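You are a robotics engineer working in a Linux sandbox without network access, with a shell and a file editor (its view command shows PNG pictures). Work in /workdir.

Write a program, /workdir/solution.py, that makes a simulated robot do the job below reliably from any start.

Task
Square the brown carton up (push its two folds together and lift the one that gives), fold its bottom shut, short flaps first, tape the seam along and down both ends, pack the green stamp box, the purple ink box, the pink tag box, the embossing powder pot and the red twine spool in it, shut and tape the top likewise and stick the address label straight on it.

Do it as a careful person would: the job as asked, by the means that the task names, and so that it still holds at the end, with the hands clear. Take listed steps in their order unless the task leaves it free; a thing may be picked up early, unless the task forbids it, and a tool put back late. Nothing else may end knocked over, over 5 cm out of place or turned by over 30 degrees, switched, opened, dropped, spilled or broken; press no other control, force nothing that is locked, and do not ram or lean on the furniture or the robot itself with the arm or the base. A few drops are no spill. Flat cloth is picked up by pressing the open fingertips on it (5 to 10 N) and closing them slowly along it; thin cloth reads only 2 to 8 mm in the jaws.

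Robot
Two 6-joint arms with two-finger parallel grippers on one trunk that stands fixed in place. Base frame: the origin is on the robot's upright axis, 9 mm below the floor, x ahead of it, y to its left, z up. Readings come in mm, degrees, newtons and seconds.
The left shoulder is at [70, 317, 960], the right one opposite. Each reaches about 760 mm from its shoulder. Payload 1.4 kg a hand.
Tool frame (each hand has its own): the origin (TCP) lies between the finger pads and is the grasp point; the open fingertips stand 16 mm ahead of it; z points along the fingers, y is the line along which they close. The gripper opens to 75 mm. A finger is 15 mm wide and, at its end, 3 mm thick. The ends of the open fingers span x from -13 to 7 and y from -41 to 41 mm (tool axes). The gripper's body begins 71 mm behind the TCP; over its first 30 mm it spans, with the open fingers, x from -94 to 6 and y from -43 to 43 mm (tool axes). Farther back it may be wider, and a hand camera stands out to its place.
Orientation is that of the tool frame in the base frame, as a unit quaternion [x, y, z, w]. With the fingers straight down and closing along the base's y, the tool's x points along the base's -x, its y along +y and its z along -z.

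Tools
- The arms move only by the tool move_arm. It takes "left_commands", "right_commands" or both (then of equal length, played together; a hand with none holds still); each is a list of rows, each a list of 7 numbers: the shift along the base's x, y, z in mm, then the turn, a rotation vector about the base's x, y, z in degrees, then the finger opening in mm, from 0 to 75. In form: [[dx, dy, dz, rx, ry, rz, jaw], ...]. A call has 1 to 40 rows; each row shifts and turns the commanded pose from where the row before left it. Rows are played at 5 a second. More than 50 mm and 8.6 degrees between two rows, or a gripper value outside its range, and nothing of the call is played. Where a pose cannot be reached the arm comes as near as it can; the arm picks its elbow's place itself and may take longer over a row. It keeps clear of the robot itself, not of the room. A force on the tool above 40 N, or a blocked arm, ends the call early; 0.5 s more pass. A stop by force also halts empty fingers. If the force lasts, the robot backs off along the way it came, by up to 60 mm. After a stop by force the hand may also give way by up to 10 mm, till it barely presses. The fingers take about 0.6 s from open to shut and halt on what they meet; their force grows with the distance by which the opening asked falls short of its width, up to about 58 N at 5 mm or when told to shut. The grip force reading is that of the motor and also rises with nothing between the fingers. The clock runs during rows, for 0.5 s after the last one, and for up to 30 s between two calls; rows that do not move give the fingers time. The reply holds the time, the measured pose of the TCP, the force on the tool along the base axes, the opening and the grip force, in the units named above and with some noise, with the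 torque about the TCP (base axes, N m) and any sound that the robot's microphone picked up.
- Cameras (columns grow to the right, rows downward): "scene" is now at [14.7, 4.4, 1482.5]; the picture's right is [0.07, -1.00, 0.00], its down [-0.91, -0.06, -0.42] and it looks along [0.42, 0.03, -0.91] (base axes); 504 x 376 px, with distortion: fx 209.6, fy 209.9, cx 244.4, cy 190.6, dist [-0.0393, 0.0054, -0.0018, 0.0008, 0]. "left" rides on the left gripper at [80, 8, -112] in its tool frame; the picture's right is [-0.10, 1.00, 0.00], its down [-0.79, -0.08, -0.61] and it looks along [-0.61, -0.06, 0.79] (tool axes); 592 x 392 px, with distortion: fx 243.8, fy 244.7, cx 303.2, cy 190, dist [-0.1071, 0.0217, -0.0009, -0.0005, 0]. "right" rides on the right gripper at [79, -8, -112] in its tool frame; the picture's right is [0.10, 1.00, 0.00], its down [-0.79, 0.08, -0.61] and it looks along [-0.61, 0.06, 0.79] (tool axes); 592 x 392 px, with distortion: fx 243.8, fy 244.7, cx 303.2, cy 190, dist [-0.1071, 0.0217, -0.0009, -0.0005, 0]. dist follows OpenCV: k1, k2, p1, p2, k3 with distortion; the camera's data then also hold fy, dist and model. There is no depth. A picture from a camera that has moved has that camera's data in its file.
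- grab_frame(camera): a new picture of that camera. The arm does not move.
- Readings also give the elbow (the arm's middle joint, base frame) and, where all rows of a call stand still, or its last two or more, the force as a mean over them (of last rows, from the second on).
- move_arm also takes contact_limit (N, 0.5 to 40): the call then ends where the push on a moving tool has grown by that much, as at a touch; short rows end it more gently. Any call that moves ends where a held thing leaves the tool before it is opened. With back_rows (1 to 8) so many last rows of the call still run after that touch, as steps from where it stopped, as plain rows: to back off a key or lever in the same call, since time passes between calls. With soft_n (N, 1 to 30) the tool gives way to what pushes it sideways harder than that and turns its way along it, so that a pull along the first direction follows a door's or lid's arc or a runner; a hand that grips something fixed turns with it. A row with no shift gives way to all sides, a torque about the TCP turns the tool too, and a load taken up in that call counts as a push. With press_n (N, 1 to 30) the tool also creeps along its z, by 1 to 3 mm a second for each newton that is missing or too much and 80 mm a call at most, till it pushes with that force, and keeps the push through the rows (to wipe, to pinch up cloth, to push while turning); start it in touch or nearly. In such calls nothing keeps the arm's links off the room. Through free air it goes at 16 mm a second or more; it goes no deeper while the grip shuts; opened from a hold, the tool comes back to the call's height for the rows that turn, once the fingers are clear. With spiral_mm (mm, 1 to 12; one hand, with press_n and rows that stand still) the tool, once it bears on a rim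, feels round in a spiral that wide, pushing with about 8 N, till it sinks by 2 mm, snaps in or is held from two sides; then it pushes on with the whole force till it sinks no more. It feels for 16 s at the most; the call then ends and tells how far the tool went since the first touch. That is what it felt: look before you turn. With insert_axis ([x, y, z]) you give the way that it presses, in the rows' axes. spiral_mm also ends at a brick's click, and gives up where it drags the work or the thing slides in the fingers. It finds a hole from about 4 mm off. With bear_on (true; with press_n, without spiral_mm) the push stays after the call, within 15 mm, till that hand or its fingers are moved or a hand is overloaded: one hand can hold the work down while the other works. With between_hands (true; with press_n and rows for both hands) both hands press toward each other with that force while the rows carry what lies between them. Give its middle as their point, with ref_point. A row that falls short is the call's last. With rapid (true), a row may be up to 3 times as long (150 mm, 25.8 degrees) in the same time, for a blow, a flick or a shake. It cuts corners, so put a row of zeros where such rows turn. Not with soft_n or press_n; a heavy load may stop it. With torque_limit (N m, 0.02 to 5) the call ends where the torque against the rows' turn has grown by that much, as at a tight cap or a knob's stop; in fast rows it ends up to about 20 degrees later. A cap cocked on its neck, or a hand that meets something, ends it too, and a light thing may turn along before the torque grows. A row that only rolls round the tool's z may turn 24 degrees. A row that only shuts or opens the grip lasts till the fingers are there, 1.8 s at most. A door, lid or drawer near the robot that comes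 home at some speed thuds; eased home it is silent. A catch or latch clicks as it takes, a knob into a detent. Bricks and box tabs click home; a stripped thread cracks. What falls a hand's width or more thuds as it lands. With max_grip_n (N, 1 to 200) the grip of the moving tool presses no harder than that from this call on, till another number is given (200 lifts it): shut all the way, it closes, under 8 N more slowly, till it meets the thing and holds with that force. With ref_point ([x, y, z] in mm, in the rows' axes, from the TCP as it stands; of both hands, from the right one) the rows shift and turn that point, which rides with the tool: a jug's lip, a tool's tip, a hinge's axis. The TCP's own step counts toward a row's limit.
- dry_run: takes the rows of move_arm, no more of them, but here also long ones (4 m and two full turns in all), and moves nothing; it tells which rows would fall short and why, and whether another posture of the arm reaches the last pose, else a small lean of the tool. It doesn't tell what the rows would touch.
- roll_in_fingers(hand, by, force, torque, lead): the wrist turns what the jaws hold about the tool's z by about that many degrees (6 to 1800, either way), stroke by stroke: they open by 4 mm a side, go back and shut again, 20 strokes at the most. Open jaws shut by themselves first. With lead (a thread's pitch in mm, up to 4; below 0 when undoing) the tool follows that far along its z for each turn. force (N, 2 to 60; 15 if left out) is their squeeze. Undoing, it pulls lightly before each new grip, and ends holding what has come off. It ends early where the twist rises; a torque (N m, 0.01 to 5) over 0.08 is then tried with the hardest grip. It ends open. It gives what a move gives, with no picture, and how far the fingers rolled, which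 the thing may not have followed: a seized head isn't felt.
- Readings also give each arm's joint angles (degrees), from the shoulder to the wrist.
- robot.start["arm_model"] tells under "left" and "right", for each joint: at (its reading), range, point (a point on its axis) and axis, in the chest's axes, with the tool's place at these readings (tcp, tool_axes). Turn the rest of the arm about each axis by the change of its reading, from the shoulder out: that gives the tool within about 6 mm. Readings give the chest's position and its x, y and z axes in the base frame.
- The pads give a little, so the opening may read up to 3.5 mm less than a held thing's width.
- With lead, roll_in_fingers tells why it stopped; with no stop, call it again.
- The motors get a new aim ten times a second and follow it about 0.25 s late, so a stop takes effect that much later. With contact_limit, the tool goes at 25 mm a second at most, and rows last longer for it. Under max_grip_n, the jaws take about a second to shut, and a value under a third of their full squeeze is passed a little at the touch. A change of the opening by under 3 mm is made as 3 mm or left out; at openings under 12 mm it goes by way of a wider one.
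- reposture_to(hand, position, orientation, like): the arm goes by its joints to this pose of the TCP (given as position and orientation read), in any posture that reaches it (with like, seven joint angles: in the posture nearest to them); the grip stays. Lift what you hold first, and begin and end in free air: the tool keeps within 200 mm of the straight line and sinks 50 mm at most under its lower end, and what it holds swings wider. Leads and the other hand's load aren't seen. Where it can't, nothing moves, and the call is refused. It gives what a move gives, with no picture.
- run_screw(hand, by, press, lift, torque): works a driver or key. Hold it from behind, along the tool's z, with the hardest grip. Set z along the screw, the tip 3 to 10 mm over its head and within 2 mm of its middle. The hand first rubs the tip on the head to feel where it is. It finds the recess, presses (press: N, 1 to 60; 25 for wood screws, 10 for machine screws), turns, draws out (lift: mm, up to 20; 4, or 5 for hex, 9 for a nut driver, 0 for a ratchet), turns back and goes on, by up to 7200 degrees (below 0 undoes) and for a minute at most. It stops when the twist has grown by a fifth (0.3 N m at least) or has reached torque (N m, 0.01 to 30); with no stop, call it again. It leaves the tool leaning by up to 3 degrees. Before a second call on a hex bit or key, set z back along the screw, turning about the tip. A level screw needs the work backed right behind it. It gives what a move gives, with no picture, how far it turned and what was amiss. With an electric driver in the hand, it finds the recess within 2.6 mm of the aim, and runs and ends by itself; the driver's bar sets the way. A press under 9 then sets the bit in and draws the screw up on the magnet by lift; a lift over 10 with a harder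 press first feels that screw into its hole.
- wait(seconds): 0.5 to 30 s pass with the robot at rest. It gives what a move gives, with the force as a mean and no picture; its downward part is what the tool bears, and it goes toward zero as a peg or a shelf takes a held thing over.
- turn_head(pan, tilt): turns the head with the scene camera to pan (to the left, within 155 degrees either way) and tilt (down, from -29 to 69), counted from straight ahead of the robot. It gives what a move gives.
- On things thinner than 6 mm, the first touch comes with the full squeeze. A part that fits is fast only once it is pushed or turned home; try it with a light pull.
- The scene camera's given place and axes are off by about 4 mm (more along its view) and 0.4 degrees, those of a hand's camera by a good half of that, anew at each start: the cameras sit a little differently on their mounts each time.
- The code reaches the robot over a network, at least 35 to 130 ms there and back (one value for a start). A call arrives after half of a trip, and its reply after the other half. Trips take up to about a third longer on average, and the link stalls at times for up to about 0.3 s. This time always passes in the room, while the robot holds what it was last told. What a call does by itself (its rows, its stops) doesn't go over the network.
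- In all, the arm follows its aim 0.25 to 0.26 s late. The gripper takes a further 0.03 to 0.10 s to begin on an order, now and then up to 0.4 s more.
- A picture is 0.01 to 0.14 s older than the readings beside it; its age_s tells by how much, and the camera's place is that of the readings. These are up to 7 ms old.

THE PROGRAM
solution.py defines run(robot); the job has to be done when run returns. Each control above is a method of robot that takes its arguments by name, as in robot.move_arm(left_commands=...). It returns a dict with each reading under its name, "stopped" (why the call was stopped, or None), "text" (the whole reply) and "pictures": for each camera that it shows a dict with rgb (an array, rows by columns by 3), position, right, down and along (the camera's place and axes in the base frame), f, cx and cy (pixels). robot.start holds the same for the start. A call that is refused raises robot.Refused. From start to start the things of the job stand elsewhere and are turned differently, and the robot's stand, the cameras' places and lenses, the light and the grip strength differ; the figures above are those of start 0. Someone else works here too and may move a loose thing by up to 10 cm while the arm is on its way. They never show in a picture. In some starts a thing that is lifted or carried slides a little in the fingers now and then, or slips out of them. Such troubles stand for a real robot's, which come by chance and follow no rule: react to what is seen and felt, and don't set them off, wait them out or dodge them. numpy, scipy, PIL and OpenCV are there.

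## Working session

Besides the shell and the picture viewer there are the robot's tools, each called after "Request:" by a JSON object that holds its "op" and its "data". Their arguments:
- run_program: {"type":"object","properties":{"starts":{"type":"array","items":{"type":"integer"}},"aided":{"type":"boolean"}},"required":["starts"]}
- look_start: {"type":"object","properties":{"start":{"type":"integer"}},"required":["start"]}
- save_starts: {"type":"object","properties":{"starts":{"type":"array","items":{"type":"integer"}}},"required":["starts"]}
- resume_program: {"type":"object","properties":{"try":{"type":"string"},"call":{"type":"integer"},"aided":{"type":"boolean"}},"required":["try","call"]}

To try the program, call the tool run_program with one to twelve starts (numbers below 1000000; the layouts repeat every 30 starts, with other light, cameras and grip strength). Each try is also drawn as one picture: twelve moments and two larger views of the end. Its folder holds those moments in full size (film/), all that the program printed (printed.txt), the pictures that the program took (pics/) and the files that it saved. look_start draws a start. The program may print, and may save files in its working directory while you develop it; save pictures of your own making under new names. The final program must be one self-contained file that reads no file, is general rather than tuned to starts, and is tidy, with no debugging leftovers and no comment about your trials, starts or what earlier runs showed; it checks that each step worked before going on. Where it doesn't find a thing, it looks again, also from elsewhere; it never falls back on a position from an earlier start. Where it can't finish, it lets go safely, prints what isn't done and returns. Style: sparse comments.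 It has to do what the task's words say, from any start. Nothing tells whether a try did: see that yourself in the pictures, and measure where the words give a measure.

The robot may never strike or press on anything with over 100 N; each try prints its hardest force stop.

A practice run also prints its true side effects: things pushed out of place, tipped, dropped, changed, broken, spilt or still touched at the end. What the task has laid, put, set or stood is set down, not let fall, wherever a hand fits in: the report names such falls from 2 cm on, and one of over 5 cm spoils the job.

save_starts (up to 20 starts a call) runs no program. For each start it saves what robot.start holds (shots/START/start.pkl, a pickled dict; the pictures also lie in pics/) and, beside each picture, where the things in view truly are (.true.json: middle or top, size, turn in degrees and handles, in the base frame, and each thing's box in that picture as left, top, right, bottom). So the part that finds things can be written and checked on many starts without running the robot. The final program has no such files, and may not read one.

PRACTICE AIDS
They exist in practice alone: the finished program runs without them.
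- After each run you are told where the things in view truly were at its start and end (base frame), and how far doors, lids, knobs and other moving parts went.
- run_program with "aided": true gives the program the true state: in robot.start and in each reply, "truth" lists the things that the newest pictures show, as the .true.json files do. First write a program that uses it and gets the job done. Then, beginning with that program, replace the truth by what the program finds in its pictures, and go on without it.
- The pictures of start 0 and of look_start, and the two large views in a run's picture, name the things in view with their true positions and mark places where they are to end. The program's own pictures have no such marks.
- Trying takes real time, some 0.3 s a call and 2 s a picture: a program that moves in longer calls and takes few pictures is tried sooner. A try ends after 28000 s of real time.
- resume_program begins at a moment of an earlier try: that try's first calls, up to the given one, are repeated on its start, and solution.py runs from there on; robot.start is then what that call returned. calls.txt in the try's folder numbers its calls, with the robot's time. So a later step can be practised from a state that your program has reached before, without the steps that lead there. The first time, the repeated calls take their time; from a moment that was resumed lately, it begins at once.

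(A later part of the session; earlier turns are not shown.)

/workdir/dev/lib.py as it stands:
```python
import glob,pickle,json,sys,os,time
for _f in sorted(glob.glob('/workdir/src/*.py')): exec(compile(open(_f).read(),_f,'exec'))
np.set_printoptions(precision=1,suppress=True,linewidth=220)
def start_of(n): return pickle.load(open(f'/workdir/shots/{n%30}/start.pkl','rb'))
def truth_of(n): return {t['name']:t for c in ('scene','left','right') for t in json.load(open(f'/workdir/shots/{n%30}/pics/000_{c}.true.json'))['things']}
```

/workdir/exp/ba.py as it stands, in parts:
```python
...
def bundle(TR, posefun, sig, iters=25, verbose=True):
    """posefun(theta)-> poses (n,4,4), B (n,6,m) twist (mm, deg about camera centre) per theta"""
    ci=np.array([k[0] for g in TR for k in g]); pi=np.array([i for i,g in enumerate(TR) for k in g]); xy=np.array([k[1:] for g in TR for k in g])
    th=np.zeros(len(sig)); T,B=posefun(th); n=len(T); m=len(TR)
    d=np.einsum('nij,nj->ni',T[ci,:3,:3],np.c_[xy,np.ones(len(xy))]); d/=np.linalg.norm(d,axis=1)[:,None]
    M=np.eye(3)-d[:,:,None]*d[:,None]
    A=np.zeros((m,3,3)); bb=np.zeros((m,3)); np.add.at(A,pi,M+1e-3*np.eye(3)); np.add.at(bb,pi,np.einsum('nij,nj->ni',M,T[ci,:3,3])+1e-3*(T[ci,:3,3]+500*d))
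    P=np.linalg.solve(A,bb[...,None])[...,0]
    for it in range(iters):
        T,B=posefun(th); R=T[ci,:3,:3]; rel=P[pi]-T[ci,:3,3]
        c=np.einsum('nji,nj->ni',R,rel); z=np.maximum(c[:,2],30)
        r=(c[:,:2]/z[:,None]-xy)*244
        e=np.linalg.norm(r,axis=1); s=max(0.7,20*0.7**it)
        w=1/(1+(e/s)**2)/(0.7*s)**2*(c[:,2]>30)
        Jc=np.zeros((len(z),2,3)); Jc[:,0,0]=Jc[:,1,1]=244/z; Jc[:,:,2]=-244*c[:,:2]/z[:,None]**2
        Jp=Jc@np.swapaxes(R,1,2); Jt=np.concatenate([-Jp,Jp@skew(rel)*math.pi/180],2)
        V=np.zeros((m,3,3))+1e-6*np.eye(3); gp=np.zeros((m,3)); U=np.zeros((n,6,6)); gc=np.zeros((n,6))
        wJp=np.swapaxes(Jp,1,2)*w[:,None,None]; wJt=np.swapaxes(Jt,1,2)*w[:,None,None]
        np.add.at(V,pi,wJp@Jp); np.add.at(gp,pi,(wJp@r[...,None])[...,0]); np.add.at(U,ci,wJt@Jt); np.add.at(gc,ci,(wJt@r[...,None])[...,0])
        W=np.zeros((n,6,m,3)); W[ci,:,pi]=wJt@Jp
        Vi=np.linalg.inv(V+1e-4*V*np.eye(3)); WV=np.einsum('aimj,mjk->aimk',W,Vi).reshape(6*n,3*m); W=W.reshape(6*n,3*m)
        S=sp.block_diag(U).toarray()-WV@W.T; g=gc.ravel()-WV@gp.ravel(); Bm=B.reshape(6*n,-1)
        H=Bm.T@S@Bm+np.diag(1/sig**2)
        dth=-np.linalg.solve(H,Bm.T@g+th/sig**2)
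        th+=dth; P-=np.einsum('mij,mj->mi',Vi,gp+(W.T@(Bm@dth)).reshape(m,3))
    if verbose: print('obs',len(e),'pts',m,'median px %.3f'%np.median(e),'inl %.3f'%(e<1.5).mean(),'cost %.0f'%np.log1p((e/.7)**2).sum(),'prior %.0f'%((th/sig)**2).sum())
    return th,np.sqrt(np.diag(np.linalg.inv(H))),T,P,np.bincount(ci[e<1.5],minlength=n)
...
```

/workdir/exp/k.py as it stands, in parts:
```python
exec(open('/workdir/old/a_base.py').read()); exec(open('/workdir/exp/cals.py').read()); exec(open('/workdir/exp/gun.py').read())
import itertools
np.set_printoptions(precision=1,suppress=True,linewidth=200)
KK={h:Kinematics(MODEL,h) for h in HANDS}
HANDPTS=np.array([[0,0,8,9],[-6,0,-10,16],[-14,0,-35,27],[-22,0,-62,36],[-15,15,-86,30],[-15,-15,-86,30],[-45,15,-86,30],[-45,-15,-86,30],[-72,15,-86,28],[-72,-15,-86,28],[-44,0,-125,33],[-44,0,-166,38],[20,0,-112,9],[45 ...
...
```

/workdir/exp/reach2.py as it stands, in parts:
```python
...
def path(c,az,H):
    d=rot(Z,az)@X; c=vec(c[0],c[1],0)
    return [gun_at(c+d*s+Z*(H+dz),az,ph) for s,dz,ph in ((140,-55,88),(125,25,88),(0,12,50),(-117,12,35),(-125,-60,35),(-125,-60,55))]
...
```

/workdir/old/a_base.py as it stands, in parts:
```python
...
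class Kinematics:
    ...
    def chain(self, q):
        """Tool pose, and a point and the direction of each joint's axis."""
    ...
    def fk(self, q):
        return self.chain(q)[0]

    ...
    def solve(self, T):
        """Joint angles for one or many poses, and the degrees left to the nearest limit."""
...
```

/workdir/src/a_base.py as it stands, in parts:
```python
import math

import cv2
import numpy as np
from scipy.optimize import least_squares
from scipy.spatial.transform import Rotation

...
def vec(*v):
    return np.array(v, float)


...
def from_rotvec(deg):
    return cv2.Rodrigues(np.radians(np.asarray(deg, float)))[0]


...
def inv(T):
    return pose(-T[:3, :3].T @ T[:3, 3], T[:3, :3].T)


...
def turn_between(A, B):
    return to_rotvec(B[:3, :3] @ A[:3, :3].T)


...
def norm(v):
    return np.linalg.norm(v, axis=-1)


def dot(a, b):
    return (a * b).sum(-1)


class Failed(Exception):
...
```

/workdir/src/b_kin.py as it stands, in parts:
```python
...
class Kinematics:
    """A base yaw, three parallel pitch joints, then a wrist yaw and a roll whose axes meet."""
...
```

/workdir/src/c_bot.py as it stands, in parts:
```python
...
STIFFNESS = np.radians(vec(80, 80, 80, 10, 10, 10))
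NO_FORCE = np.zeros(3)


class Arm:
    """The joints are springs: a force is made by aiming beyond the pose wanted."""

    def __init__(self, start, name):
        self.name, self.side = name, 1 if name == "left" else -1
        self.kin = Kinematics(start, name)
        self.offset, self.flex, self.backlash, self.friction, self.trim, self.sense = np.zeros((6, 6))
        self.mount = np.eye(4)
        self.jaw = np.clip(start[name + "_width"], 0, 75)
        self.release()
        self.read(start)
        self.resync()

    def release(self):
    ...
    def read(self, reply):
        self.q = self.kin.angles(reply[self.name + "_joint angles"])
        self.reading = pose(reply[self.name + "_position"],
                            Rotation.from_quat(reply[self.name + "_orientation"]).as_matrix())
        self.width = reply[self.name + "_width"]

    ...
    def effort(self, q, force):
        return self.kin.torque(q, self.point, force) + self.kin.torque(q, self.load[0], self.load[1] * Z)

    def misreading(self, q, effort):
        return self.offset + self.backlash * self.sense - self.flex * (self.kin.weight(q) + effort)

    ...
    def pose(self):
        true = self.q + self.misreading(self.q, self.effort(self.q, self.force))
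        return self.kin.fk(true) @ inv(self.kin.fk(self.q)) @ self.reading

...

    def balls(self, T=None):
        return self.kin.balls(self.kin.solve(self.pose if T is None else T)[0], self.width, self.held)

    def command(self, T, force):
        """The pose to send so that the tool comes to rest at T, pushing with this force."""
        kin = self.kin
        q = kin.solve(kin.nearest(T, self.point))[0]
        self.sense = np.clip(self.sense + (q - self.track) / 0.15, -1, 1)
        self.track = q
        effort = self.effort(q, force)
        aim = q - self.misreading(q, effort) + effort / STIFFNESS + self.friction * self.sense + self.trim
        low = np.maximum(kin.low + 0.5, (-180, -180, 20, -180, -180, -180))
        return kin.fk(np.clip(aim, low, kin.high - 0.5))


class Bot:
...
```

View /workdir/v/m.png

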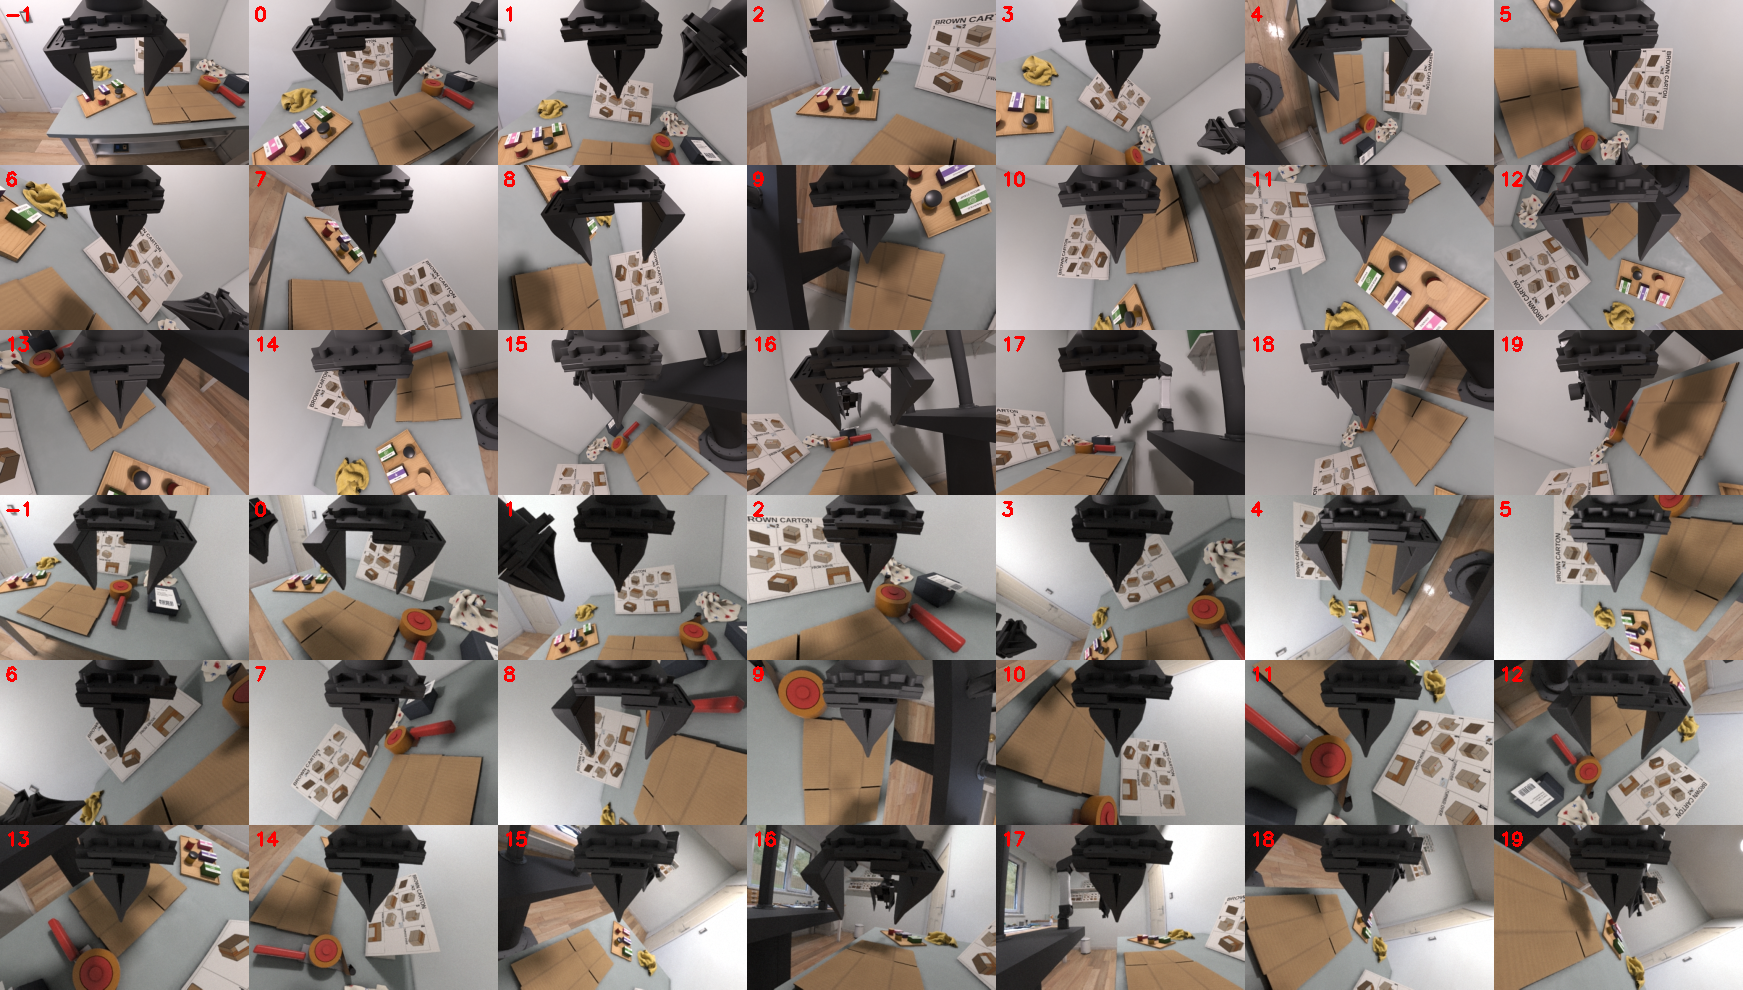

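```bash
cd /workdir && cat > src/d_calib.py <<'EOF'
# ---------------------------------------------------------------- self-calibration

def camera_pose(picture):
    R = np.column_stack([picture["right"], picture["down"], picture["along"]])
    return pose(picture["position"], Rotation.from_matrix(R).as_matrix())


class View:
    """A picture, with the camera's place and the part of it that the robot hides."""

    def __init__(self, bot, name, picture):
        self.rgb, self.dist = picture["rgb"], np.array(picture["dist"], float)
        self.K = np.array([[picture["f"], 0, picture["cx"]], [0, picture["fy"], picture["cy"]], [0, 0, 1]])
        self.told = camera_pose(picture)
        self.bot, self.arm = bot, getattr(bot, name, None)
        if self.arm:
            kin = self.arm.kin
            self.q = kin.solve(self.told @ inv(self.arm.camera))[0]
            self.seat = inv(kin.fk(self.q)) @ self.told
            self.sense, self.effort = self.arm.sense, self.arm.effort(self.q, self.arm.force)
        self.place()
        self.balls = np.vstack([arm.balls(bare=True) for arm in bot.arms])

    def place(self):
        arm = self.arm
        if arm:
            self.true_q = self.q + arm.misreading(self.q, self.effort, self.sense)
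            self.pose = arm.kin.fk(self.true_q) @ self.seat @ arm.mount
        else:
            self.pose = self.told @ self.bot.mount
        self.eye = self.pose[:3, 3]

    def project(self, points):
        """Pixels; points behind the camera or far to its side land outside the picture."""
        c = (points - self.eye) @ self.pose[:3, :3]
        depth = np.maximum(c[..., 2], norm(c[..., :2]) / 2.2)
        x, y = c[..., 0] / depth, c[..., 1] / depth
        k1, k2, p1, p2, k3 = self.dist
        r2 = x * x + y * y
        k = 1 + r2 * (k1 + r2 * (k2 + r2 * k3)) + 2 * (p1 * y + p2 * x)
        return np.stack([x * k + p2 * r2, y * k + p1 * r2], -1) * self.K.diagonal()[:2] + self.K[:2, 2]

    def straighten(self, pixels):
        pixels = np.array(pixels, float).reshape(-1, 1, 2)
        return cv2.undistortPointsIter(pixels, self.K, self.dist, None, None, (3, 30, 1e-8))[:, 0]

    def rays(self, pixels):
        xy = self.straighten(pixels)
        rays = np.c_[xy, np.ones(len(xy))] @ self.pose[:3, :3].T
        return rays / norm(rays)[:, None]

    def on_level(self, pixels, z):
        rays = self.rays(pixels)
        return self.eye + rays * (z - self.eye[2]) / np.minimum(rays[:, 2:], -1e-3)

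    def sees(self, points, border=4):
        pixels = self.project(points)
        inside = ((pixels > border) & (pixels < np.array(self.rgb.shape[1::-1]) - 1 - border)).all(-1)
        rays, centres = points - self.eye, self.balls[:, :3] - self.eye
        length = norm(rays)[..., None]
        along = rays / length @ centres.T
        hidden = (dot(centres, centres) - along ** 2 < (self.balls[:, 3] + 1) ** 2) & (along < length - 8) & (along > 45)
        return inside & ~hidden.any(-1)


def features(view):
    sift = cv2.SIFT_create(nfeatures=1300, contrastThreshold=0.018, enable_precise_upscale=True)
    keys, marks = sift.detectAndCompute(cv2.cvtColor(view.rgb, cv2.COLOR_RGB2GRAY), None)
    if len(keys) < 10:
        return np.zeros((0, 2)), np.zeros((0, 128))
    pixels = [key.pt for key in keys]
    free = view.sees(view.eye + 1500 * view.rays(pixels))
    return view.straighten(pixels)[free], np.sqrt(marks / marks.sum(1, keepdims=True))[free]


def sightings(views):
    """Rows of (landmark, view, x, y) for the features that three views or more share."""
    found = [features(view) for view in views]
    spots = np.vstack([np.c_[np.full(len(xy), i), xy] for i, (xy, _) in enumerate(found)])
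    spots, ids = np.unique(spots, axis=0, return_inverse=True)
    ids = np.split(ids.ravel(), np.cumsum([len(xy) for xy, _ in found]))
    links = []
    for i, j in itertools.combinations(range(len(views)), 2):
        if min(len(ids[i]), len(ids[j])) < 12 or norm(views[i].eye - views[j].eye) < 40:
            continue
        distance = 1 - found[i][1] @ found[j][1].T
        best, nearest = distance.argmin(1), np.partition(distance, 1, axis=1)
        a = np.flatnonzero((distance.argmin(0)[best] == np.arange(len(best))) & (nearest[:, 0] < 0.66 * nearest[:, 1]))
        if len(a) >= 12:
            _, fits = cv2.findEssentialMat(found[i][0][a], found[j][0][best[a]], np.eye(3), cv2.USAC_MAGSAC, 0.999, 0.005)
            if fits is not None and fits.sum() >= 11:
                links.append(np.c_[ids[i][a], ids[j][best[a]]][fits[:, 0] > 0])
    if not links:
        raise Failed("the cameras see nothing in common")
    links = np.vstack(links).T
    group = connected_components(coo_matrix((np.ones(links.shape[1]), tuple(links)), (len(spots),) * 2))[1]
    size = np.bincount(group)
    distinct = np.bincount(np.unique(np.c_[group, spots[:, 0]], axis=0)[:, 0].astype(int))
    keep = ((size >= 3) & (size == distinct))[group]
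    return np.unique(group[keep], return_inverse=True)[1], spots[keep, 0].astype(int), spots[keep, 1:]


def summed(index, values, count):
    total = np.zeros((count,) + values.shape[1:])
    np.add.at(total, index, values)
    return total


def apply_errors(bot, views, errors):
    """Sets the errors in the robot's model; gives each camera's pose and how it moves with them."""
    def small(e):
        return pose(e[:3], from_rotvec(e[3:]))

    rows = errors.reshape(-1, 6)
    bot.mount = small(rows[0])
    for arm, own in zip(bot.arms, (rows[1:5], rows[5:9])):
        arm.offset, arm.flex, arm.backlash, arm.mount = own[0], FLEX + own[1], BACKLASH + own[2], small(own[3])
    slopes = np.zeros((len(views), len(rows), 6, 6))
    for i, view in enumerate(views):
        view.place()
        first = -3
        if view.arm:
            first, kin = 1 + 4 * bot.arms.index(view.arm), view.arm.kin
            T, points, dirs, _ = kin.chain(view.true_q + rows[9 + i])
            view.pose = T @ view.seat @ view.arm.mount
            view.eye = view.pose[:3, 3]
            J = np.c_[np.radians(np.cross(dirs, view.eye - points)), dirs].T
            slopes[i, first:first + 3] = J, -J * (kin.weight(view.q) + view.effort), J * view.sense
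            slopes[i, 9 + i] = J
        slopes[i, first + 3] = np.kron(np.eye(2), view.pose[:3, :3])
    return np.array([view.pose for view in views]), slopes.transpose(0, 2, 1, 3).reshape(6 * len(views), -1)


def calibrate(bot, views):
    """Bundle adjustment of the joints' and the camera mounts' errors."""
    mark, seen_by, xy = sightings(views)
    marks, count, focal = mark.max() + 1, len(views), 245
    spread = np.r_[SCENE_SPREAD, ARM_SPREAD, ARM_SPREAD, [PICTURE_SPREAD] * (6 * count)]
    errors = np.zeros(len(spread))
    T = apply_errors(bot, views, errors)[0][seen_by]
    rays = np.einsum("nij,nj->ni", T[:, :3, :3], np.c_[xy, np.ones(len(xy))])
    rays /= norm(rays)[:, None]
    across = 1.001 * np.eye(3) - rays[:, :, None] * rays[:, None]
    points = np.linalg.solve(summed(mark, across, marks),
                             summed(mark, across @ (T[:, :3, 3] + 500 * rays)[..., None], marks))[..., 0]
    for step in range(18):
        T, slopes = apply_errors(bot, views, errors)
        R, reach = T[seen_by, :3, :3], points[mark] - T[seen_by, :3, 3]
        c = np.einsum("nji,nj->ni", R, reach)
        depth = np.maximum(c[:, 2:], 30)
        miss = focal * (c[:, :2] / depth - xy)
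        scale = max(0.6, 20 * 0.7 ** step)
        weight = 2 * (c[:, 2] > 30) / (scale ** 2 + dot(miss, miss))
        by_point = (focal / depth)[:, None] * np.swapaxes(R[:, :, :2] - R[:, :, 2:] * (c[:, :2] / depth)[:, None], 1, 2)
        J = np.concatenate([by_point, -by_point, np.radians(np.cross(by_point, reach[:, None])), miss[..., None]], 2)
        H = weight[:, None, None] * np.swapaxes(J, 1, 2) @ J
        of_point, of_view = summed(mark, H[:, :3], marks), summed(seen_by, H[:, 3:9], count)
        V = np.linalg.inv(of_point[:, :, :3] * (1 + 1e-4 * np.eye(3)) + 1e-6 * np.eye(3))
        W, WV = np.zeros((2, count, 6, marks, 3))
        W[seen_by, :, mark], WV[seen_by, :, mark] = H[:, 3:9, :3], H[:, 3:9, :3] @ V[mark]
        W, WV = W.reshape(6 * count, -1), WV.reshape(6 * count, -1)
        reduced = block_diag(*of_view[:, :, 3:9]) - WV @ W.T
        pull = of_view[:, :, 9].ravel() - WV @ of_point[:, :, 9].ravel()
        change = -np.linalg.solve(slopes.T @ reduced @ slopes + np.diag(spread ** -2), slopes.T @ pull + errors / spread ** 2)
        errors = errors + change
        points -= np.einsum("mij,mj->mi", V, of_point[:, :, 9] + (slopes @ change @ W).reshape(-1, 3))
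    apply_errors(bot, views, errors)
    return errors, norm(miss), seen_by, points, mark


EOF
python3 - <<'EOF'
import re
p='/workdir/src/a_base.py'; s=open(p).read()
s=s.replace("import math\n","import itertools\nimport math\n").replace("from scipy.optimize import least_squares\n","from scipy.linalg import block_diag\nfrom scipy.optimize import least_squares\nfrom scipy.sparse import coo_matrix\nfrom scipy.sparse.csgraph import connected_components\n")
open(p,'w').write(s)
p='/workdir/src/c_bot.py'; s=open(p).read()
s=s.replace("NO_FORCE = np.zeros(3)\n","""NO_FORCE = np.zeros(3)
FRICTION = vec(0.12, 0.3, 0.28, 0.25, 0.25, 0.22)
FLEX = vec(0, 0, 0, 0, 0, 0)
BACKLASH = vec(0, 0, 0, 0, 0, 0)
SCENE_SPREAD = vec(4, 4, 7, 0.4, 0.4, 0.4)
ARM_SPREAD = np.r_[[2] * 6, 0.1, 0.1, 0.1, 0.5, 0.5, 0.5, [0.1] * 6, 2.5, 2.5, 4, [0.2] * 3]
PICTURE_SPREAD = 0.07
""")
s=s.replace("self.offset, self.flex, self.backlash, self.friction, self.trim, self.sense = np.zeros((6, 6))\n        self.mount = np.eye(4)","self.offset, self.trim, self.sense = np.zeros((3, 6))\n        self.flex, self.backlash, self.mount = FLEX, BACKLASH, np.eye(4)")
s=s.replace("        self.read(start)\n","        self.read(start)\n        self.camera = inv(self.reading) @ camera_pose(start[\"pictures\"][name])\n")
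s=s.replace("def misreading(self, q, effort):\n        return self.offset + self.backlash * self.sense","def misreading(self, q, effort, sense):\n        return self.offset + self.backlash * sense")
s=s.replace("self.effort(self.q, self.force))","self.effort(self.q, self.force), self.sense)").replace("self.misreading(q, effort) + effort / STIFFNESS + self.friction","self.misreading(q, effort, self.sense) + effort / STIFFNESS + FRICTION")
s=s.replace("""    def balls(self, T=None):
        return self.kin.balls(self.kin.solve(self.pose if T is None else T)[0], self.width, self.held)""","""    def balls(self, bare=False):
        return self.kin.balls(self.kin.solve(self.pose)[0], self.width, None if bare else self.held)""")
open(p,'w').write(s)
EOF
cat >> dev/lib.py <<'EOF'
class _R: pass
def load047(n,sel=None):
    start,data=pickle.load(open(f'/workdir/runs/047_start{n}/cal.pkl','rb'))
    r=_R(); r.start=dict(start,pictures=start_of(n)['pictures']); bot=Bot(r); views=[]; truth={}
    for i,d in enumerate(data):
        k=(i-3)//2
        for t in d['truth']: truth[t['name']]=t
        if sel is not None and 0<=k<20 and k not in sel: continue
        for a in bot.arms: a.__dict__.update(d['arms'][a.name])
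        v=View(bot,d['cam'],d['pic']); v.k=k; v.truth={t['name']:t for t in d['truth']}; views.append(v)
    return bot,views,truth
S047=[1,3,7,8,12,16,22,25]
EOF
cat > dev/cal1.py <<'EOF'
exec(open('/workdir/dev/lib.py').read())
np.set_printoptions(precision=2)
_s=sightings
E=[];C=[]
for n in S047:
    bot,views,truth=load047(n); t=time.time()
    fn=f'/tmp/s{n}.pkl'
    if not os.path.exists(fn): pickle.dump(_s(views),open(fn,'wb'))
    sightings=lambda v: pickle.load(open(fn,'rb')); t1=time.time()
    e,miss,by,P,mk=calibrate(bot,views); r=e.reshape(-1,6)
    print(n,'t %.1f %.1f'%(t1-t,time.time()-t1),len(miss),'med %.2f inl %.2f'%(np.median(miss),(miss<1.5).mean()),'scene',r[0],'pic',r[9:].std(0))
    for o in (1,5): print('    ',r[o],r[o+1],r[o+2],r[o+3]); E.append(r[o:o+4])
    C.append(np.bincount(by[miss<1.5],minlength=len(views)))
print(np.mean(E,0));print(np.std(E,0)); C=np.array(C);print(C.min(0));print(np.median(C,0).astype(int))
EOF
OMP_NUM_THREADS=2 python3 dev/cal1.py
```

```text
1 t 27.5 1.4 3834 med 141.01 inl 0.04 scene [22.88 -5.03 -4.45  1.22  5.19  1.59] pic [0.02 0.02 0.02 0.02 0.02 0.01]
     [-58.02  -8.38  -4.02  -4.13  32.7   67.12] [ 0.   -0.29 -0.02  1.24  0.99 -0.03] [ 0.13  0.11  0.03 -0.12 -0.04 -0.01] [  6.83  -7.91 -29.46   0.78   0.89  -0.3 ]
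     [-73.79 -11.55   7.61   1.68  22.68 -85.7 ] [ 0.   -0.37  0.06  1.54  3.77  0.13] [-0.2   0.12 -0.23 -0.03 -0.48  0.07] [  0.08  -6.16 -63.98   0.83  -0.37   0.8 ]
3 t 26.9 1.1 4069 med 179.03 inl 0.05 scene [-10.64  -1.17  27.53  -0.48  -1.04  -1.14] pic [0.02 0.01 0.01 0.01 0.01 0.01]
     [-20.53 -10.95  -4.66   0.6   -2.37 -74.01] [ 0.    0.1  -0.04  1.11  1.88  0.04] [ 0.   -0.04 -0.03  0.04 -0.13  0.01] [-14.26   7.07 -49.35   0.    -0.93   0.49]
     [ 97.11 -20.39  10.49   7.79 -47.97  -5.9 ] [ 0.   -0.3   0.19  1.16  0.09 -0.02] [ 0.1   0.1  -0.01 -0.02 -0.03 -0.05] [  3.91   0.53 -25.28  -0.15   0.31   0.24]
7 t 28.0 0.6 3606 med 106.34 inl 0.05 scene [ 4.38  2.2  13.78 -1.16  1.6   0.3 ] pic [0.03 0.02 0.02 0.02 0.02 0.01]
     [-50.63  -5.45  -0.3    4.02  23.11 -76.04] [0.   0.12 0.05 0.15 1.53 0.09] [-0.15  0.05 -0.05  0.11  0.04 -0.02] [-21.33  -0.27 -28.31   0.07  -1.43   0.25]
     [-20.21 -10.02  -0.72  -0.2   24.92  93.49] [ 0.    0.23  0.22  0.89  2.62 -0.02] [ 0.49 -0.08 -0.03  0.11  0.1  -0.05] [ 15.87  13.15 -58.39   0.34   1.35  -0.45]
8 t 32.5 0.7 3557 med 140.66 inl 0.05 scene [-8.75 -5.71  3.55  0.55 -0.53 -0.34] pic [0.01 0.01 0.01 0.01 0.01 0.  ]
     [-78.13 -39.82  -2.56  13.63  41.74  16.88] [ 0.   -0.56 -0.    1.32  0.13 -0.04] [ 0.04  0.12 -0.09  0.01 -0.05 -0.04] [  0.05   2.73 -32.15  -0.08  -0.04  -0.25]
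     [ 74.36 -39.89   0.33  12.61 -40.94 -29.74] [ 0.   -0.77  0.12  1.39  0.21 -0.09] [-0.05  0.17 -0.19 -0.09 -0.11 -0.  ] [ -2.87   9.63 -39.49  -0.31  -0.38   0.13]
12 t 26.5 0.6 3528 med 160.78 inl 0.06 scene [-23.58   0.44  15.56  -0.81  -4.87  -0.21] pic [0.02 0.01 0.01 0.01 0.01 0.  ]
     [ 8.64 -3.79  6.75  0.71 -0.38 78.35] [ 0.   -0.02  0.1   0.97  1.06 -0.04] [ 0.22  0.09 -0.02 -0.1  -0.15  0.01] [ 13.39  -7.75 -44.95   0.65   1.15  -0.36]
     [ 89.67 -12.82   6.4   10.12 -38.4   35.51] [ 0.   -0.18  0.12  1.25  1.16  0.02] [ 0.05  0.04 -0.05  0.03 -0.08 -0.06] [  9.64   3.71 -24.55  -0.34   0.77  -0.03]
16 t 27.3 0.7 3808 med 201.28 inl 0.03 scene [ 0.68  6.1   5.51 -1.81 -0.32 -0.37] pic [0.01 0.01 0.01 0.01 0.01 0.01]
     [107.58   9.76  10.39   9.48 -34.7  -44.01] [ 0.    0.3   0.08 -0.06  3.3  -0.04] [ 0.09 -0.    0.07 -0.03 -0.27 -0.03] [ -3.86   4.33 -25.41   0.56  -0.58   0.18]
     [-96.21   3.55   4.73   1.86  46.59  30.66] [ 0.    0.29  0.06  0.49  1.56 -0.09] [-0.02 -0.08  0.04 -0.13 -0.16  0.  ] [ 3.42  0.9  -8.93  0.37  0.6   0.02]
22 t 28.2 1.6 3980 med 137.76 inl 0.04 scene [-19.61   6.26  13.52  -0.5   -3.01  -1.86] pic [0.03 0.02 0.02 0.02 0.02 0.01]
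     [ 97.77 -16.56   4.93  14.6  -45.39  -6.58] [ 0.   -0.14  0.06  0.49  1.21 -0.07] [-0.04  0.01 -0.07 -0.07 -0.13 -0.  ] [ -1.06  -1.12 -29.95   0.31  -0.13  -0.  ]
     [   5.99   -5.17   -2.37  -15.13   -4.04 -105.79] [ 0.   -0.43  0.13  4.    2.4   0.01] [ 0.42  0.05  0.31 -0.37 -0.34  0.1 ] [  1.79 -15.96 -76.63   1.47  -0.91   0.59]
25 t 26.5 1.0 3504 med 140.11 inl 0.06 scene [-14.8    3.06   0.19  -0.54  -4.72  -2.4 ] pic [0.01 0.01 0.01 0.01 0.01 0.01]
     [ 38.59  -1.86   0.64   3.7  -21.32 -55.57] [ 0.    0.15 -0.01  0.25  1.49  0.  ] [ 0.05 -0.13  0.01  0.06 -0.06 -0.05] [-10.13   2.31 -16.58   0.08  -0.91   0.19]
     [106.48 -13.27   4.65   4.5  -63.06 -37.42] [ 0.   -0.51  0.15  2.7   1.13 -0.08] [ 0.16  0.04  0.12 -0.08 -0.11 -0.03] [ -3.4   -0.75 -21.5    0.32  -0.57   0.09]
[[ 14.29 -11.66   2.64   4.11  -6.68 -12.42]
 [  0.    -0.15   0.08   1.18   1.53  -0.01]
 [  0.08   0.03  -0.01  -0.04  -0.13  -0.01]
 [ -0.12   0.28 -35.93   0.31  -0.07   0.1 ]]
[[71.31 12.84  4.81  7.26 34.56 59.47]
 [ 0.    0.32  0.07  0.97  1.03  0.06]
 [ 0.18  0.08  0.12  0.11  0.14  0.04]
 [ 9.35  6.97 17.74  0.46  0.81  0.33]]
[56  0  0  0  0  0  0  0  0  0  0  0  0  0  0  0  0  0  0  0  0  0  0  0  0  0  0  0  0  0  0  0  0  0  0  0  0  0  0  0  0  0  0 62]
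[83  0  0  0  0  0  0  0  0  0  0  0  0  0  0  0  0  0  0  0  0  0  0  0  0  0  0  0  0  0  0  0  0  0  0  0  0  0  0  0  0  0  0 91]
```

```bash
cd /workdir && grep -n "np.stack(\[0 \* z" src/b_kin.py; cat > dev/t3.py <<'EOF'
exec(open('/workdir/dev/lib.py').read())
np.set_printoptions(precision=2)
K=Kinematics(start_of(1),'left'); q=vec(10,20,80,30,20,40)
T,p,d,_=K.chain(q)
for j in range(6):
    T2=K.fk(q+0.01*np.eye(6)[j]); print(turn_between(T,T2)*100,d[j],(T2-T)[:3,3]*100,np.radians(np.cross(d[j],T[:3,3]-p[j])))
print(K.solve(T))
EOF
OMP_NUM_THREADS=1 python3 dev/t3.py
```

```text
60:        return T, points, np.stack([0 * z - Z, side, side, side, top, -z], -2), root
[-0.  0.  1.] [ 0.  0. -1.] [-2.98  8.5   0.  ] [ 2.98 -8.5   0.  ]
[-0.17  0.98  0.  ] [-0.17  0.98  0.  ] [ 1.67  0.29 -8.54] [ 1.67  0.29 -8.54]
[-0.17  0.98  0.  ] [-0.17  0.98  0.  ] [-2.59 -0.46 -6.96] [-2.59 -0.46 -6.96]
[-0.17  0.98  0.  ] [-0.17  0.98  0.  ] [-2.88 -0.51 -2.57] [-2.88 -0.51 -2.57]
[0.63 0.11 0.77] [0.63 0.11 0.77] [-1.55  2.32  0.94] [-1.54  2.32  0.94]
[ 0.65  0.46 -0.6 ] [-0.65 -0.46  0.6 ] [0.07 0.57 0.51] [-0.07 -0.57 -0.51]
(array([10., 20., 80., 30., 20., 40.]), np.float64(55.88148085180433))
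```

```bash
cd /workdir && sed -i 's/np.stack(\[0 \* z - Z, side, side, side, top, -z\], -2)/np.stack([0 * z + Z, side, side, side, top, z], -2)/' src/b_kin.py && OMP_NUM_THREADS=2 python3 dev/cal1.py
```

```text
1 t 0.0 1.5 3834 med 0.39 inl 0.81 scene [ 0.19 -3.78 -7.82 -0.37 -0.6  -0.48] pic [0.03 0.02 0.02 0.02 0.04 0.03]
     [ 0.93  0.18 -0.02  1.71  0.26 -1.61] [ 0.    0.03  0.04  0.33  0.7  -0.2 ] [-0.13 -0.   -0.01 -0.   -0.04 -0.04] [-2.66 -1.79  3.34  0.22  0.13  0.12]
     [ 1.1   0.32 -0.38 -0.21 -1.    0.98] [0.   0.04 0.01 0.3  0.78 0.26] [-0.15 -0.02  0.03 -0.01 -0.05 -0.01] [ 2.46 -2.68 -1.57 -0.1   0.4   0.28]
3 t 0.0 1.0 4069 med 0.39 inl 0.81 scene [-0.22 -6.95  4.55 -0.56 -0.1  -0.34] pic [0.04 0.02 0.02 0.02 0.03 0.02]
     [ 0.49  0.27 -0.05  0.18 -1.09  3.84] [0.   0.03 0.04 0.3  0.63 0.15] [-0.12 -0.02 -0.01 -0.01 -0.03 -0.03] [-2.45 -0.13  0.11 -0.06 -0.01  0.08]
     [-0.05  0.31  0.05 -0.29  0.72  0.26] [ 0.    0.03  0.03  0.26  0.53 -0.03] [-0.1  -0.02 -0.01 -0.02 -0.01  0.  ] [ 1.25 -0.12 -0.18  0.02  0.2   0.14]
7 t 0.0 0.9 3606 med 0.39 inl 0.82 scene [-0.23 -4.57 -1.35 -1.   -1.23 -1.81] pic [0.05 0.03 0.04 0.04 0.05 0.04]
     [ 2.73  1.32 -0.42  4.47 -1.56  1.63] [ 0.    0.02  0.02  0.24  0.57 -0.2 ] [-0.13 -0.02 -0.04 -0.02 -0.04  0.02] [0.27 0.12 1.49 0.21 0.19 0.16]
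     [ 1.71  0.18 -0.04 -1.25  1.02 -1.45] [0.   0.04 0.01 0.32 0.92 0.36] [-0.14 -0.02 -0.03 -0.02 -0.05 -0.03] [ 0.19  1.69  1.49 -0.02  0.04  0.01]
8 t 0.0 0.7 3557 med 0.38 inl 0.79 scene [-0.4   1.86  5.03 -0.21 -0.17 -0.36] pic [0.04 0.03 0.03 0.03 0.03 0.04]
     [ 0.41  0.21 -0.14  1.9  -0.23 -1.43] [0.   0.03 0.02 0.37 0.92 0.58] [-0.13 -0.03 -0.02 -0.03 -0.05 -0.07] [-2.32 -1.16  2.08  0.12  0.05  0.06]
     [ 0.14  0.03  0.2   0.54 -0.02  1.87] [ 0.    0.03  0.05  0.34  0.46 -0.23] [-0.09 -0.   -0.04  0.   -0.   -0.02] [ 0.26  0.87 -0.67  0.01  0.07  0.08]
12 t 0.0 1.1 3528 med 0.38 inl 0.82 scene [ 0.21 -6.24 -6.53 -1.11  0.52  0.65] pic [0.03 0.02 0.02 0.03 0.03 0.02]
     [-0.78  0.66 -0.11 -1.58 -0.91 -1.08] [0.   0.05 0.02 0.23 0.73 0.09] [-0.11 -0.01  0.   -0.02 -0.03  0.  ] [-0.41  0.67 -2.1  -0.18  0.2   0.15]
     [-0.69  0.65  0.31  0.53 -1.29 -0.36] [0.   0.04 0.05 0.37 0.75 0.06] [-0.13 -0.02  0.01 -0.02 -0.03 -0.03] [-1.42  0.42  0.18 -0.05  0.02  0.04]
16 t 0.0 1.2 3808 med 0.38 inl 0.81 scene [-1.51  4.96 -7.35 -1.06  0.85  0.46] pic [0.04 0.03 0.04 0.04 0.04 0.03]
     [-1.99  0.45 -0.25  0.39  1.96  4.01] [ 0.    0.05 -0.02  0.29  0.67  0.34] [-0.1  -0.02  0.04 -0.01 -0.   -0.02] [-2.   -1.15 -4.96  0.12  0.18  0.22]
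     [-0.29  1.09 -0.63  3.49 -1.42 -2.34] [ 0.    0.03 -0.    0.32  0.68  0.11] [-0.13 -0.03  0.08  0.04  0.01  0.02] [ 0.69 -3.4  -1.29 -0.15  0.08  0.02]
22 t 0.0 1.0 3980 med 0.38 inl 0.80 scene [-0.08 -4.44  2.08 -0.2   0.58  1.1 ] pic [0.06 0.05 0.03 0.03 0.03 0.04]
     [-1.65 -0.56 -0.08 -5.2  -0.48  3.37] [0.   0.05 0.05 0.29 0.42 0.02] [-0.08 -0.05 -0.03  0.06  0.02 -0.04] [-1.45  0.11 -2.03 -0.13 -0.02  0.05]
     [-0.79 -0.08  0.27 -1.13 -3.    2.44] [ 0.    0.04 -0.02  0.26  0.74  0.13] [-0.11 -0.01  0.04 -0.   -0.02  0.01] [ 2.81 -0.08  0.86  0.08 -0.01 -0.03]
25 t 0.0 1.0 3504 med 0.36 inl 0.83 scene [ 1.58 -2.14 -0.25 -0.76  0.5   0.97] pic [0.04 0.03 0.03 0.03 0.03 0.03]
     [-1.15 -0.    0.35 -0.4  -0.25  0.27] [0.   0.04 0.   0.19 0.71 0.23] [-0.1  -0.01 -0.05 -0.02 -0.04 -0.02] [ 1.37  0.96 -2.46 -0.33  0.08  0.04]
     [-1.49  1.4  -0.54  4.    0.55  1.31] [ 0.    0.01  0.02  0.41  0.79 -0.42] [-0.11 -0.01 -0.02 -0.02 -0.02  0.02] [ 1.46 -0.19  4.67 -0.03  0.11  0.07]
[[-0.09  0.4  -0.09  0.45 -0.42  0.73]
 [ 0.    0.03  0.02  0.3   0.69  0.08]
 [-0.12 -0.02 -0.   -0.01 -0.02 -0.01]
 [-0.12 -0.37 -0.07 -0.02  0.11  0.09]]
[[1.25 0.5  0.28 2.3  1.16 1.97]
 [0.   0.01 0.02 0.05 0.14 0.25]
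 [0.02 0.01 0.03 0.02 0.02 0.02]
 [1.71 1.32 2.32 0.14 0.11 0.08]]
[ 49  27  40  39  56  91 132  41  21  63 104  25  72  34  64  23  32  63  28  47  51   0   0  35  26  45  53  83 135   2   8  34  40  16  50   7  21   8  18  21  33   0  17  54]
[ 73  44  56  80  80 118 141  61  50 113 138  70 102  73  98  48  91  71  83  59  76   3  12  57  57  53  70 109 150  14  22  62  75  45  86  20  65  26  67  36  88  14  59  82]
```

```bash
cd /workdir; cat > dev/t4.py <<'EOF'
exec(open('/workdir/dev/lib.py').read())
fs=[f for f in sorted(glob.glob('runs/0[0-4]*_start9/p*_scene.pkl'))]
print(len(fs), len(glob.glob('runs/0[0-4]*_start9/p*_left.pkl')), len(glob.glob('runs/0[0-4]*_start9/p*_right.pkl')))
last={}
for f in fs: last.setdefault(f[5:8],[]).append(f)
sel=[last['015'][-1],last['027'][-1],last['028'][-1],last['030'][0],last['030'][2],last['031'][-5],last['033'][-2],last['039'][-1],last['041'][3],last['041'][-1],last['042'][5],last['042'][-1],last['044'][3],last['044'][-1],last['046'][-1]]
ims=[]
for f in sel:
    p=pickle.load(open(f,'rb')); im=cv2.resize(p['rgb'][40:210,150:340,::-1],None,fx=2,fy=2,interpolation=cv2.INTER_CUBIC)
    ims.append(cv2.putText(im,f[5:8]+f[16:20],(5,20),0,.6,(0,0,255),2))
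cv2.imwrite('v/m.png',np.vstack([np.hstack(ims[i:i+5]) for i in range(0,15,5)]))
p=pickle.load(open(sel[2],'rb'))
for t in p['truth']: print(t)
EOF
OMP_NUM_THREADS=1 python3 dev/t4.py
```

```text
270 119 66
{'name': 'brown carton', 'centre': [376.0, 78.0, 867.0], 'size': [210.0, 101.0, 4.0], 'yaw': -88.0, 'tilt': 90, 'foot_top_z': [817.0, 918.0]}
{'name': 'green stamp box', 'centre': [438.0, 444.0, 762.0], 'size': [66.0, 46.0, 30.0], 'yaw': -17.0, 'tilt': 0, 'foot_top_z': [747.0, 777.0]}
{'name': 'brown carton inside', 'top': [452.0, 81.0, 912.0], 'size': [198.0, 138.0], 'yaw': -88.0}
{'name': 'purple ink box', 'centre': [412.0, 360.0, 760.0], 'size': [70.0, 38.0, 26.0], 'yaw': -17.0, 'tilt': 0, 'foot_top_z': [747.0, 773.0]}
{'name': 'pink tag box', 'centre': [386.0, 274.0, 758.0], 'size': [62.0, 42.0, 22.0], 'yaw': -17.0, 'tilt': 0, 'foot_top_z': [747.0, 769.0]}
{'name': 'embossing powder pot', 'centre': [504.0, 380.0, 766.0], 'size': [41.0, 41.0, 38.0], 'yaw': -17.0, 'tilt': 0, 'foot_top_z': [747.0, 785.0]}
{'name': 'red twine spool', 'centre': [476.0, 289.0, 767.0], 'size': [40.0, 40.0, 40.0], 'yaw': -17.0, 'tilt': 0, 'foot_top_z': [747.0, 787.0]}
{'name': 'brown carton right bottom flap', 'centre': [457.0, 7.0, 926.0], 'handles': [[433.0, 35.0, 936.0]], 'moves': 'turns', 'axis': [-1.0, 0.0, 0.0], 'pivot': [456.0, -29.0, 914.0], 'now': 70.9, 'shut_open': [90.0, 0.0]}
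{'name': 'brown carton left bottom flap', 'centre': [448.0, 148.0, 924.0], 'handles': [[472.0, 119.0, 931.0]], 'moves': 'turns', 'axis': [1.0, 0.0, 0.0], 'pivot': [448.0, 184.0, 914.0], 'now': 75.4, 'shut_open': [90.0, 0.0]}
{'name': 'brown carton front bottom flap', 'centre': [376.0, 78.0, 956.0], 'handles': [[375.0, 112.0, 986.0]], 'moves': 'turns', 'axis': [-0.04, 1.0, 0.0], 'pivot': [376.0, 78.0, 918.0], 'now': 1.0, 'shut_open': [90.0, 0.0]}
{'name': 'brown carton right wall', 'centre': [457.0, -29.0, 867.0], 'moves': 'turns', 'axis': [0.0, 0.0, 1.0], 'pivot': [381.0, -27.0, 867.0], 'now': 87.6, 'shut_open': [90.0, 0.0]}
{'name': 'brown carton left wall', 'centre': [448.0, 184.0, 867.0], 'moves': 'turns', 'axis': [0.0, 0.0, 1.0], 'pivot': [523.0, 182.0, 867.0], 'now': 87.6, 'shut_open': [90.0, 0.0]}
{'name': 'brown carton back bottom flap', 'centre': [530.0, 78.0, 956.0], 'handles': [[532.0, 44.0, 986.0]], 'moves': 'turns', 'axis': [0.04, -1.0, 0.0], 'pivot': [529.0, 78.0, 918.0], 'now': -1.4, 'shut_open': [90.0, 0.0]}
{'name': 'brown carton back wall', 'centre': [529.0, 78.0, 867.0], 'moves': 'turns', 'axis': [0.0, 0.0, 1.0], 'pivot': [531.0, -27.0, 867.0], 'now': 92.4, 'shut_open': [90.0, 0.0]}
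{'name': 'brown carton right top flap', 'centre': [456.0, -29.0, 782.0], 'handles': [[456.0, -29.0, 752.0]], 'moves': 'turns', 'axis': [1.0, 0.0, 0.0], 'pivot': [456.0, -29.0, 820.0], 'now': -0.0, 'shut_open': [90.0, 0.0]}
{'name': 'brown carton front top flap', 'centre': [376.0, 78.0, 778.0], 'handles': [[376.0, 78.0, 749.0]], 'moves': 'turns', 'axis': [0.04, -1.0, 0.0], 'pivot': [376.0, 78.0, 817.0], 'now': 0.3, 'shut_open': [90.0, 0.0]}
```

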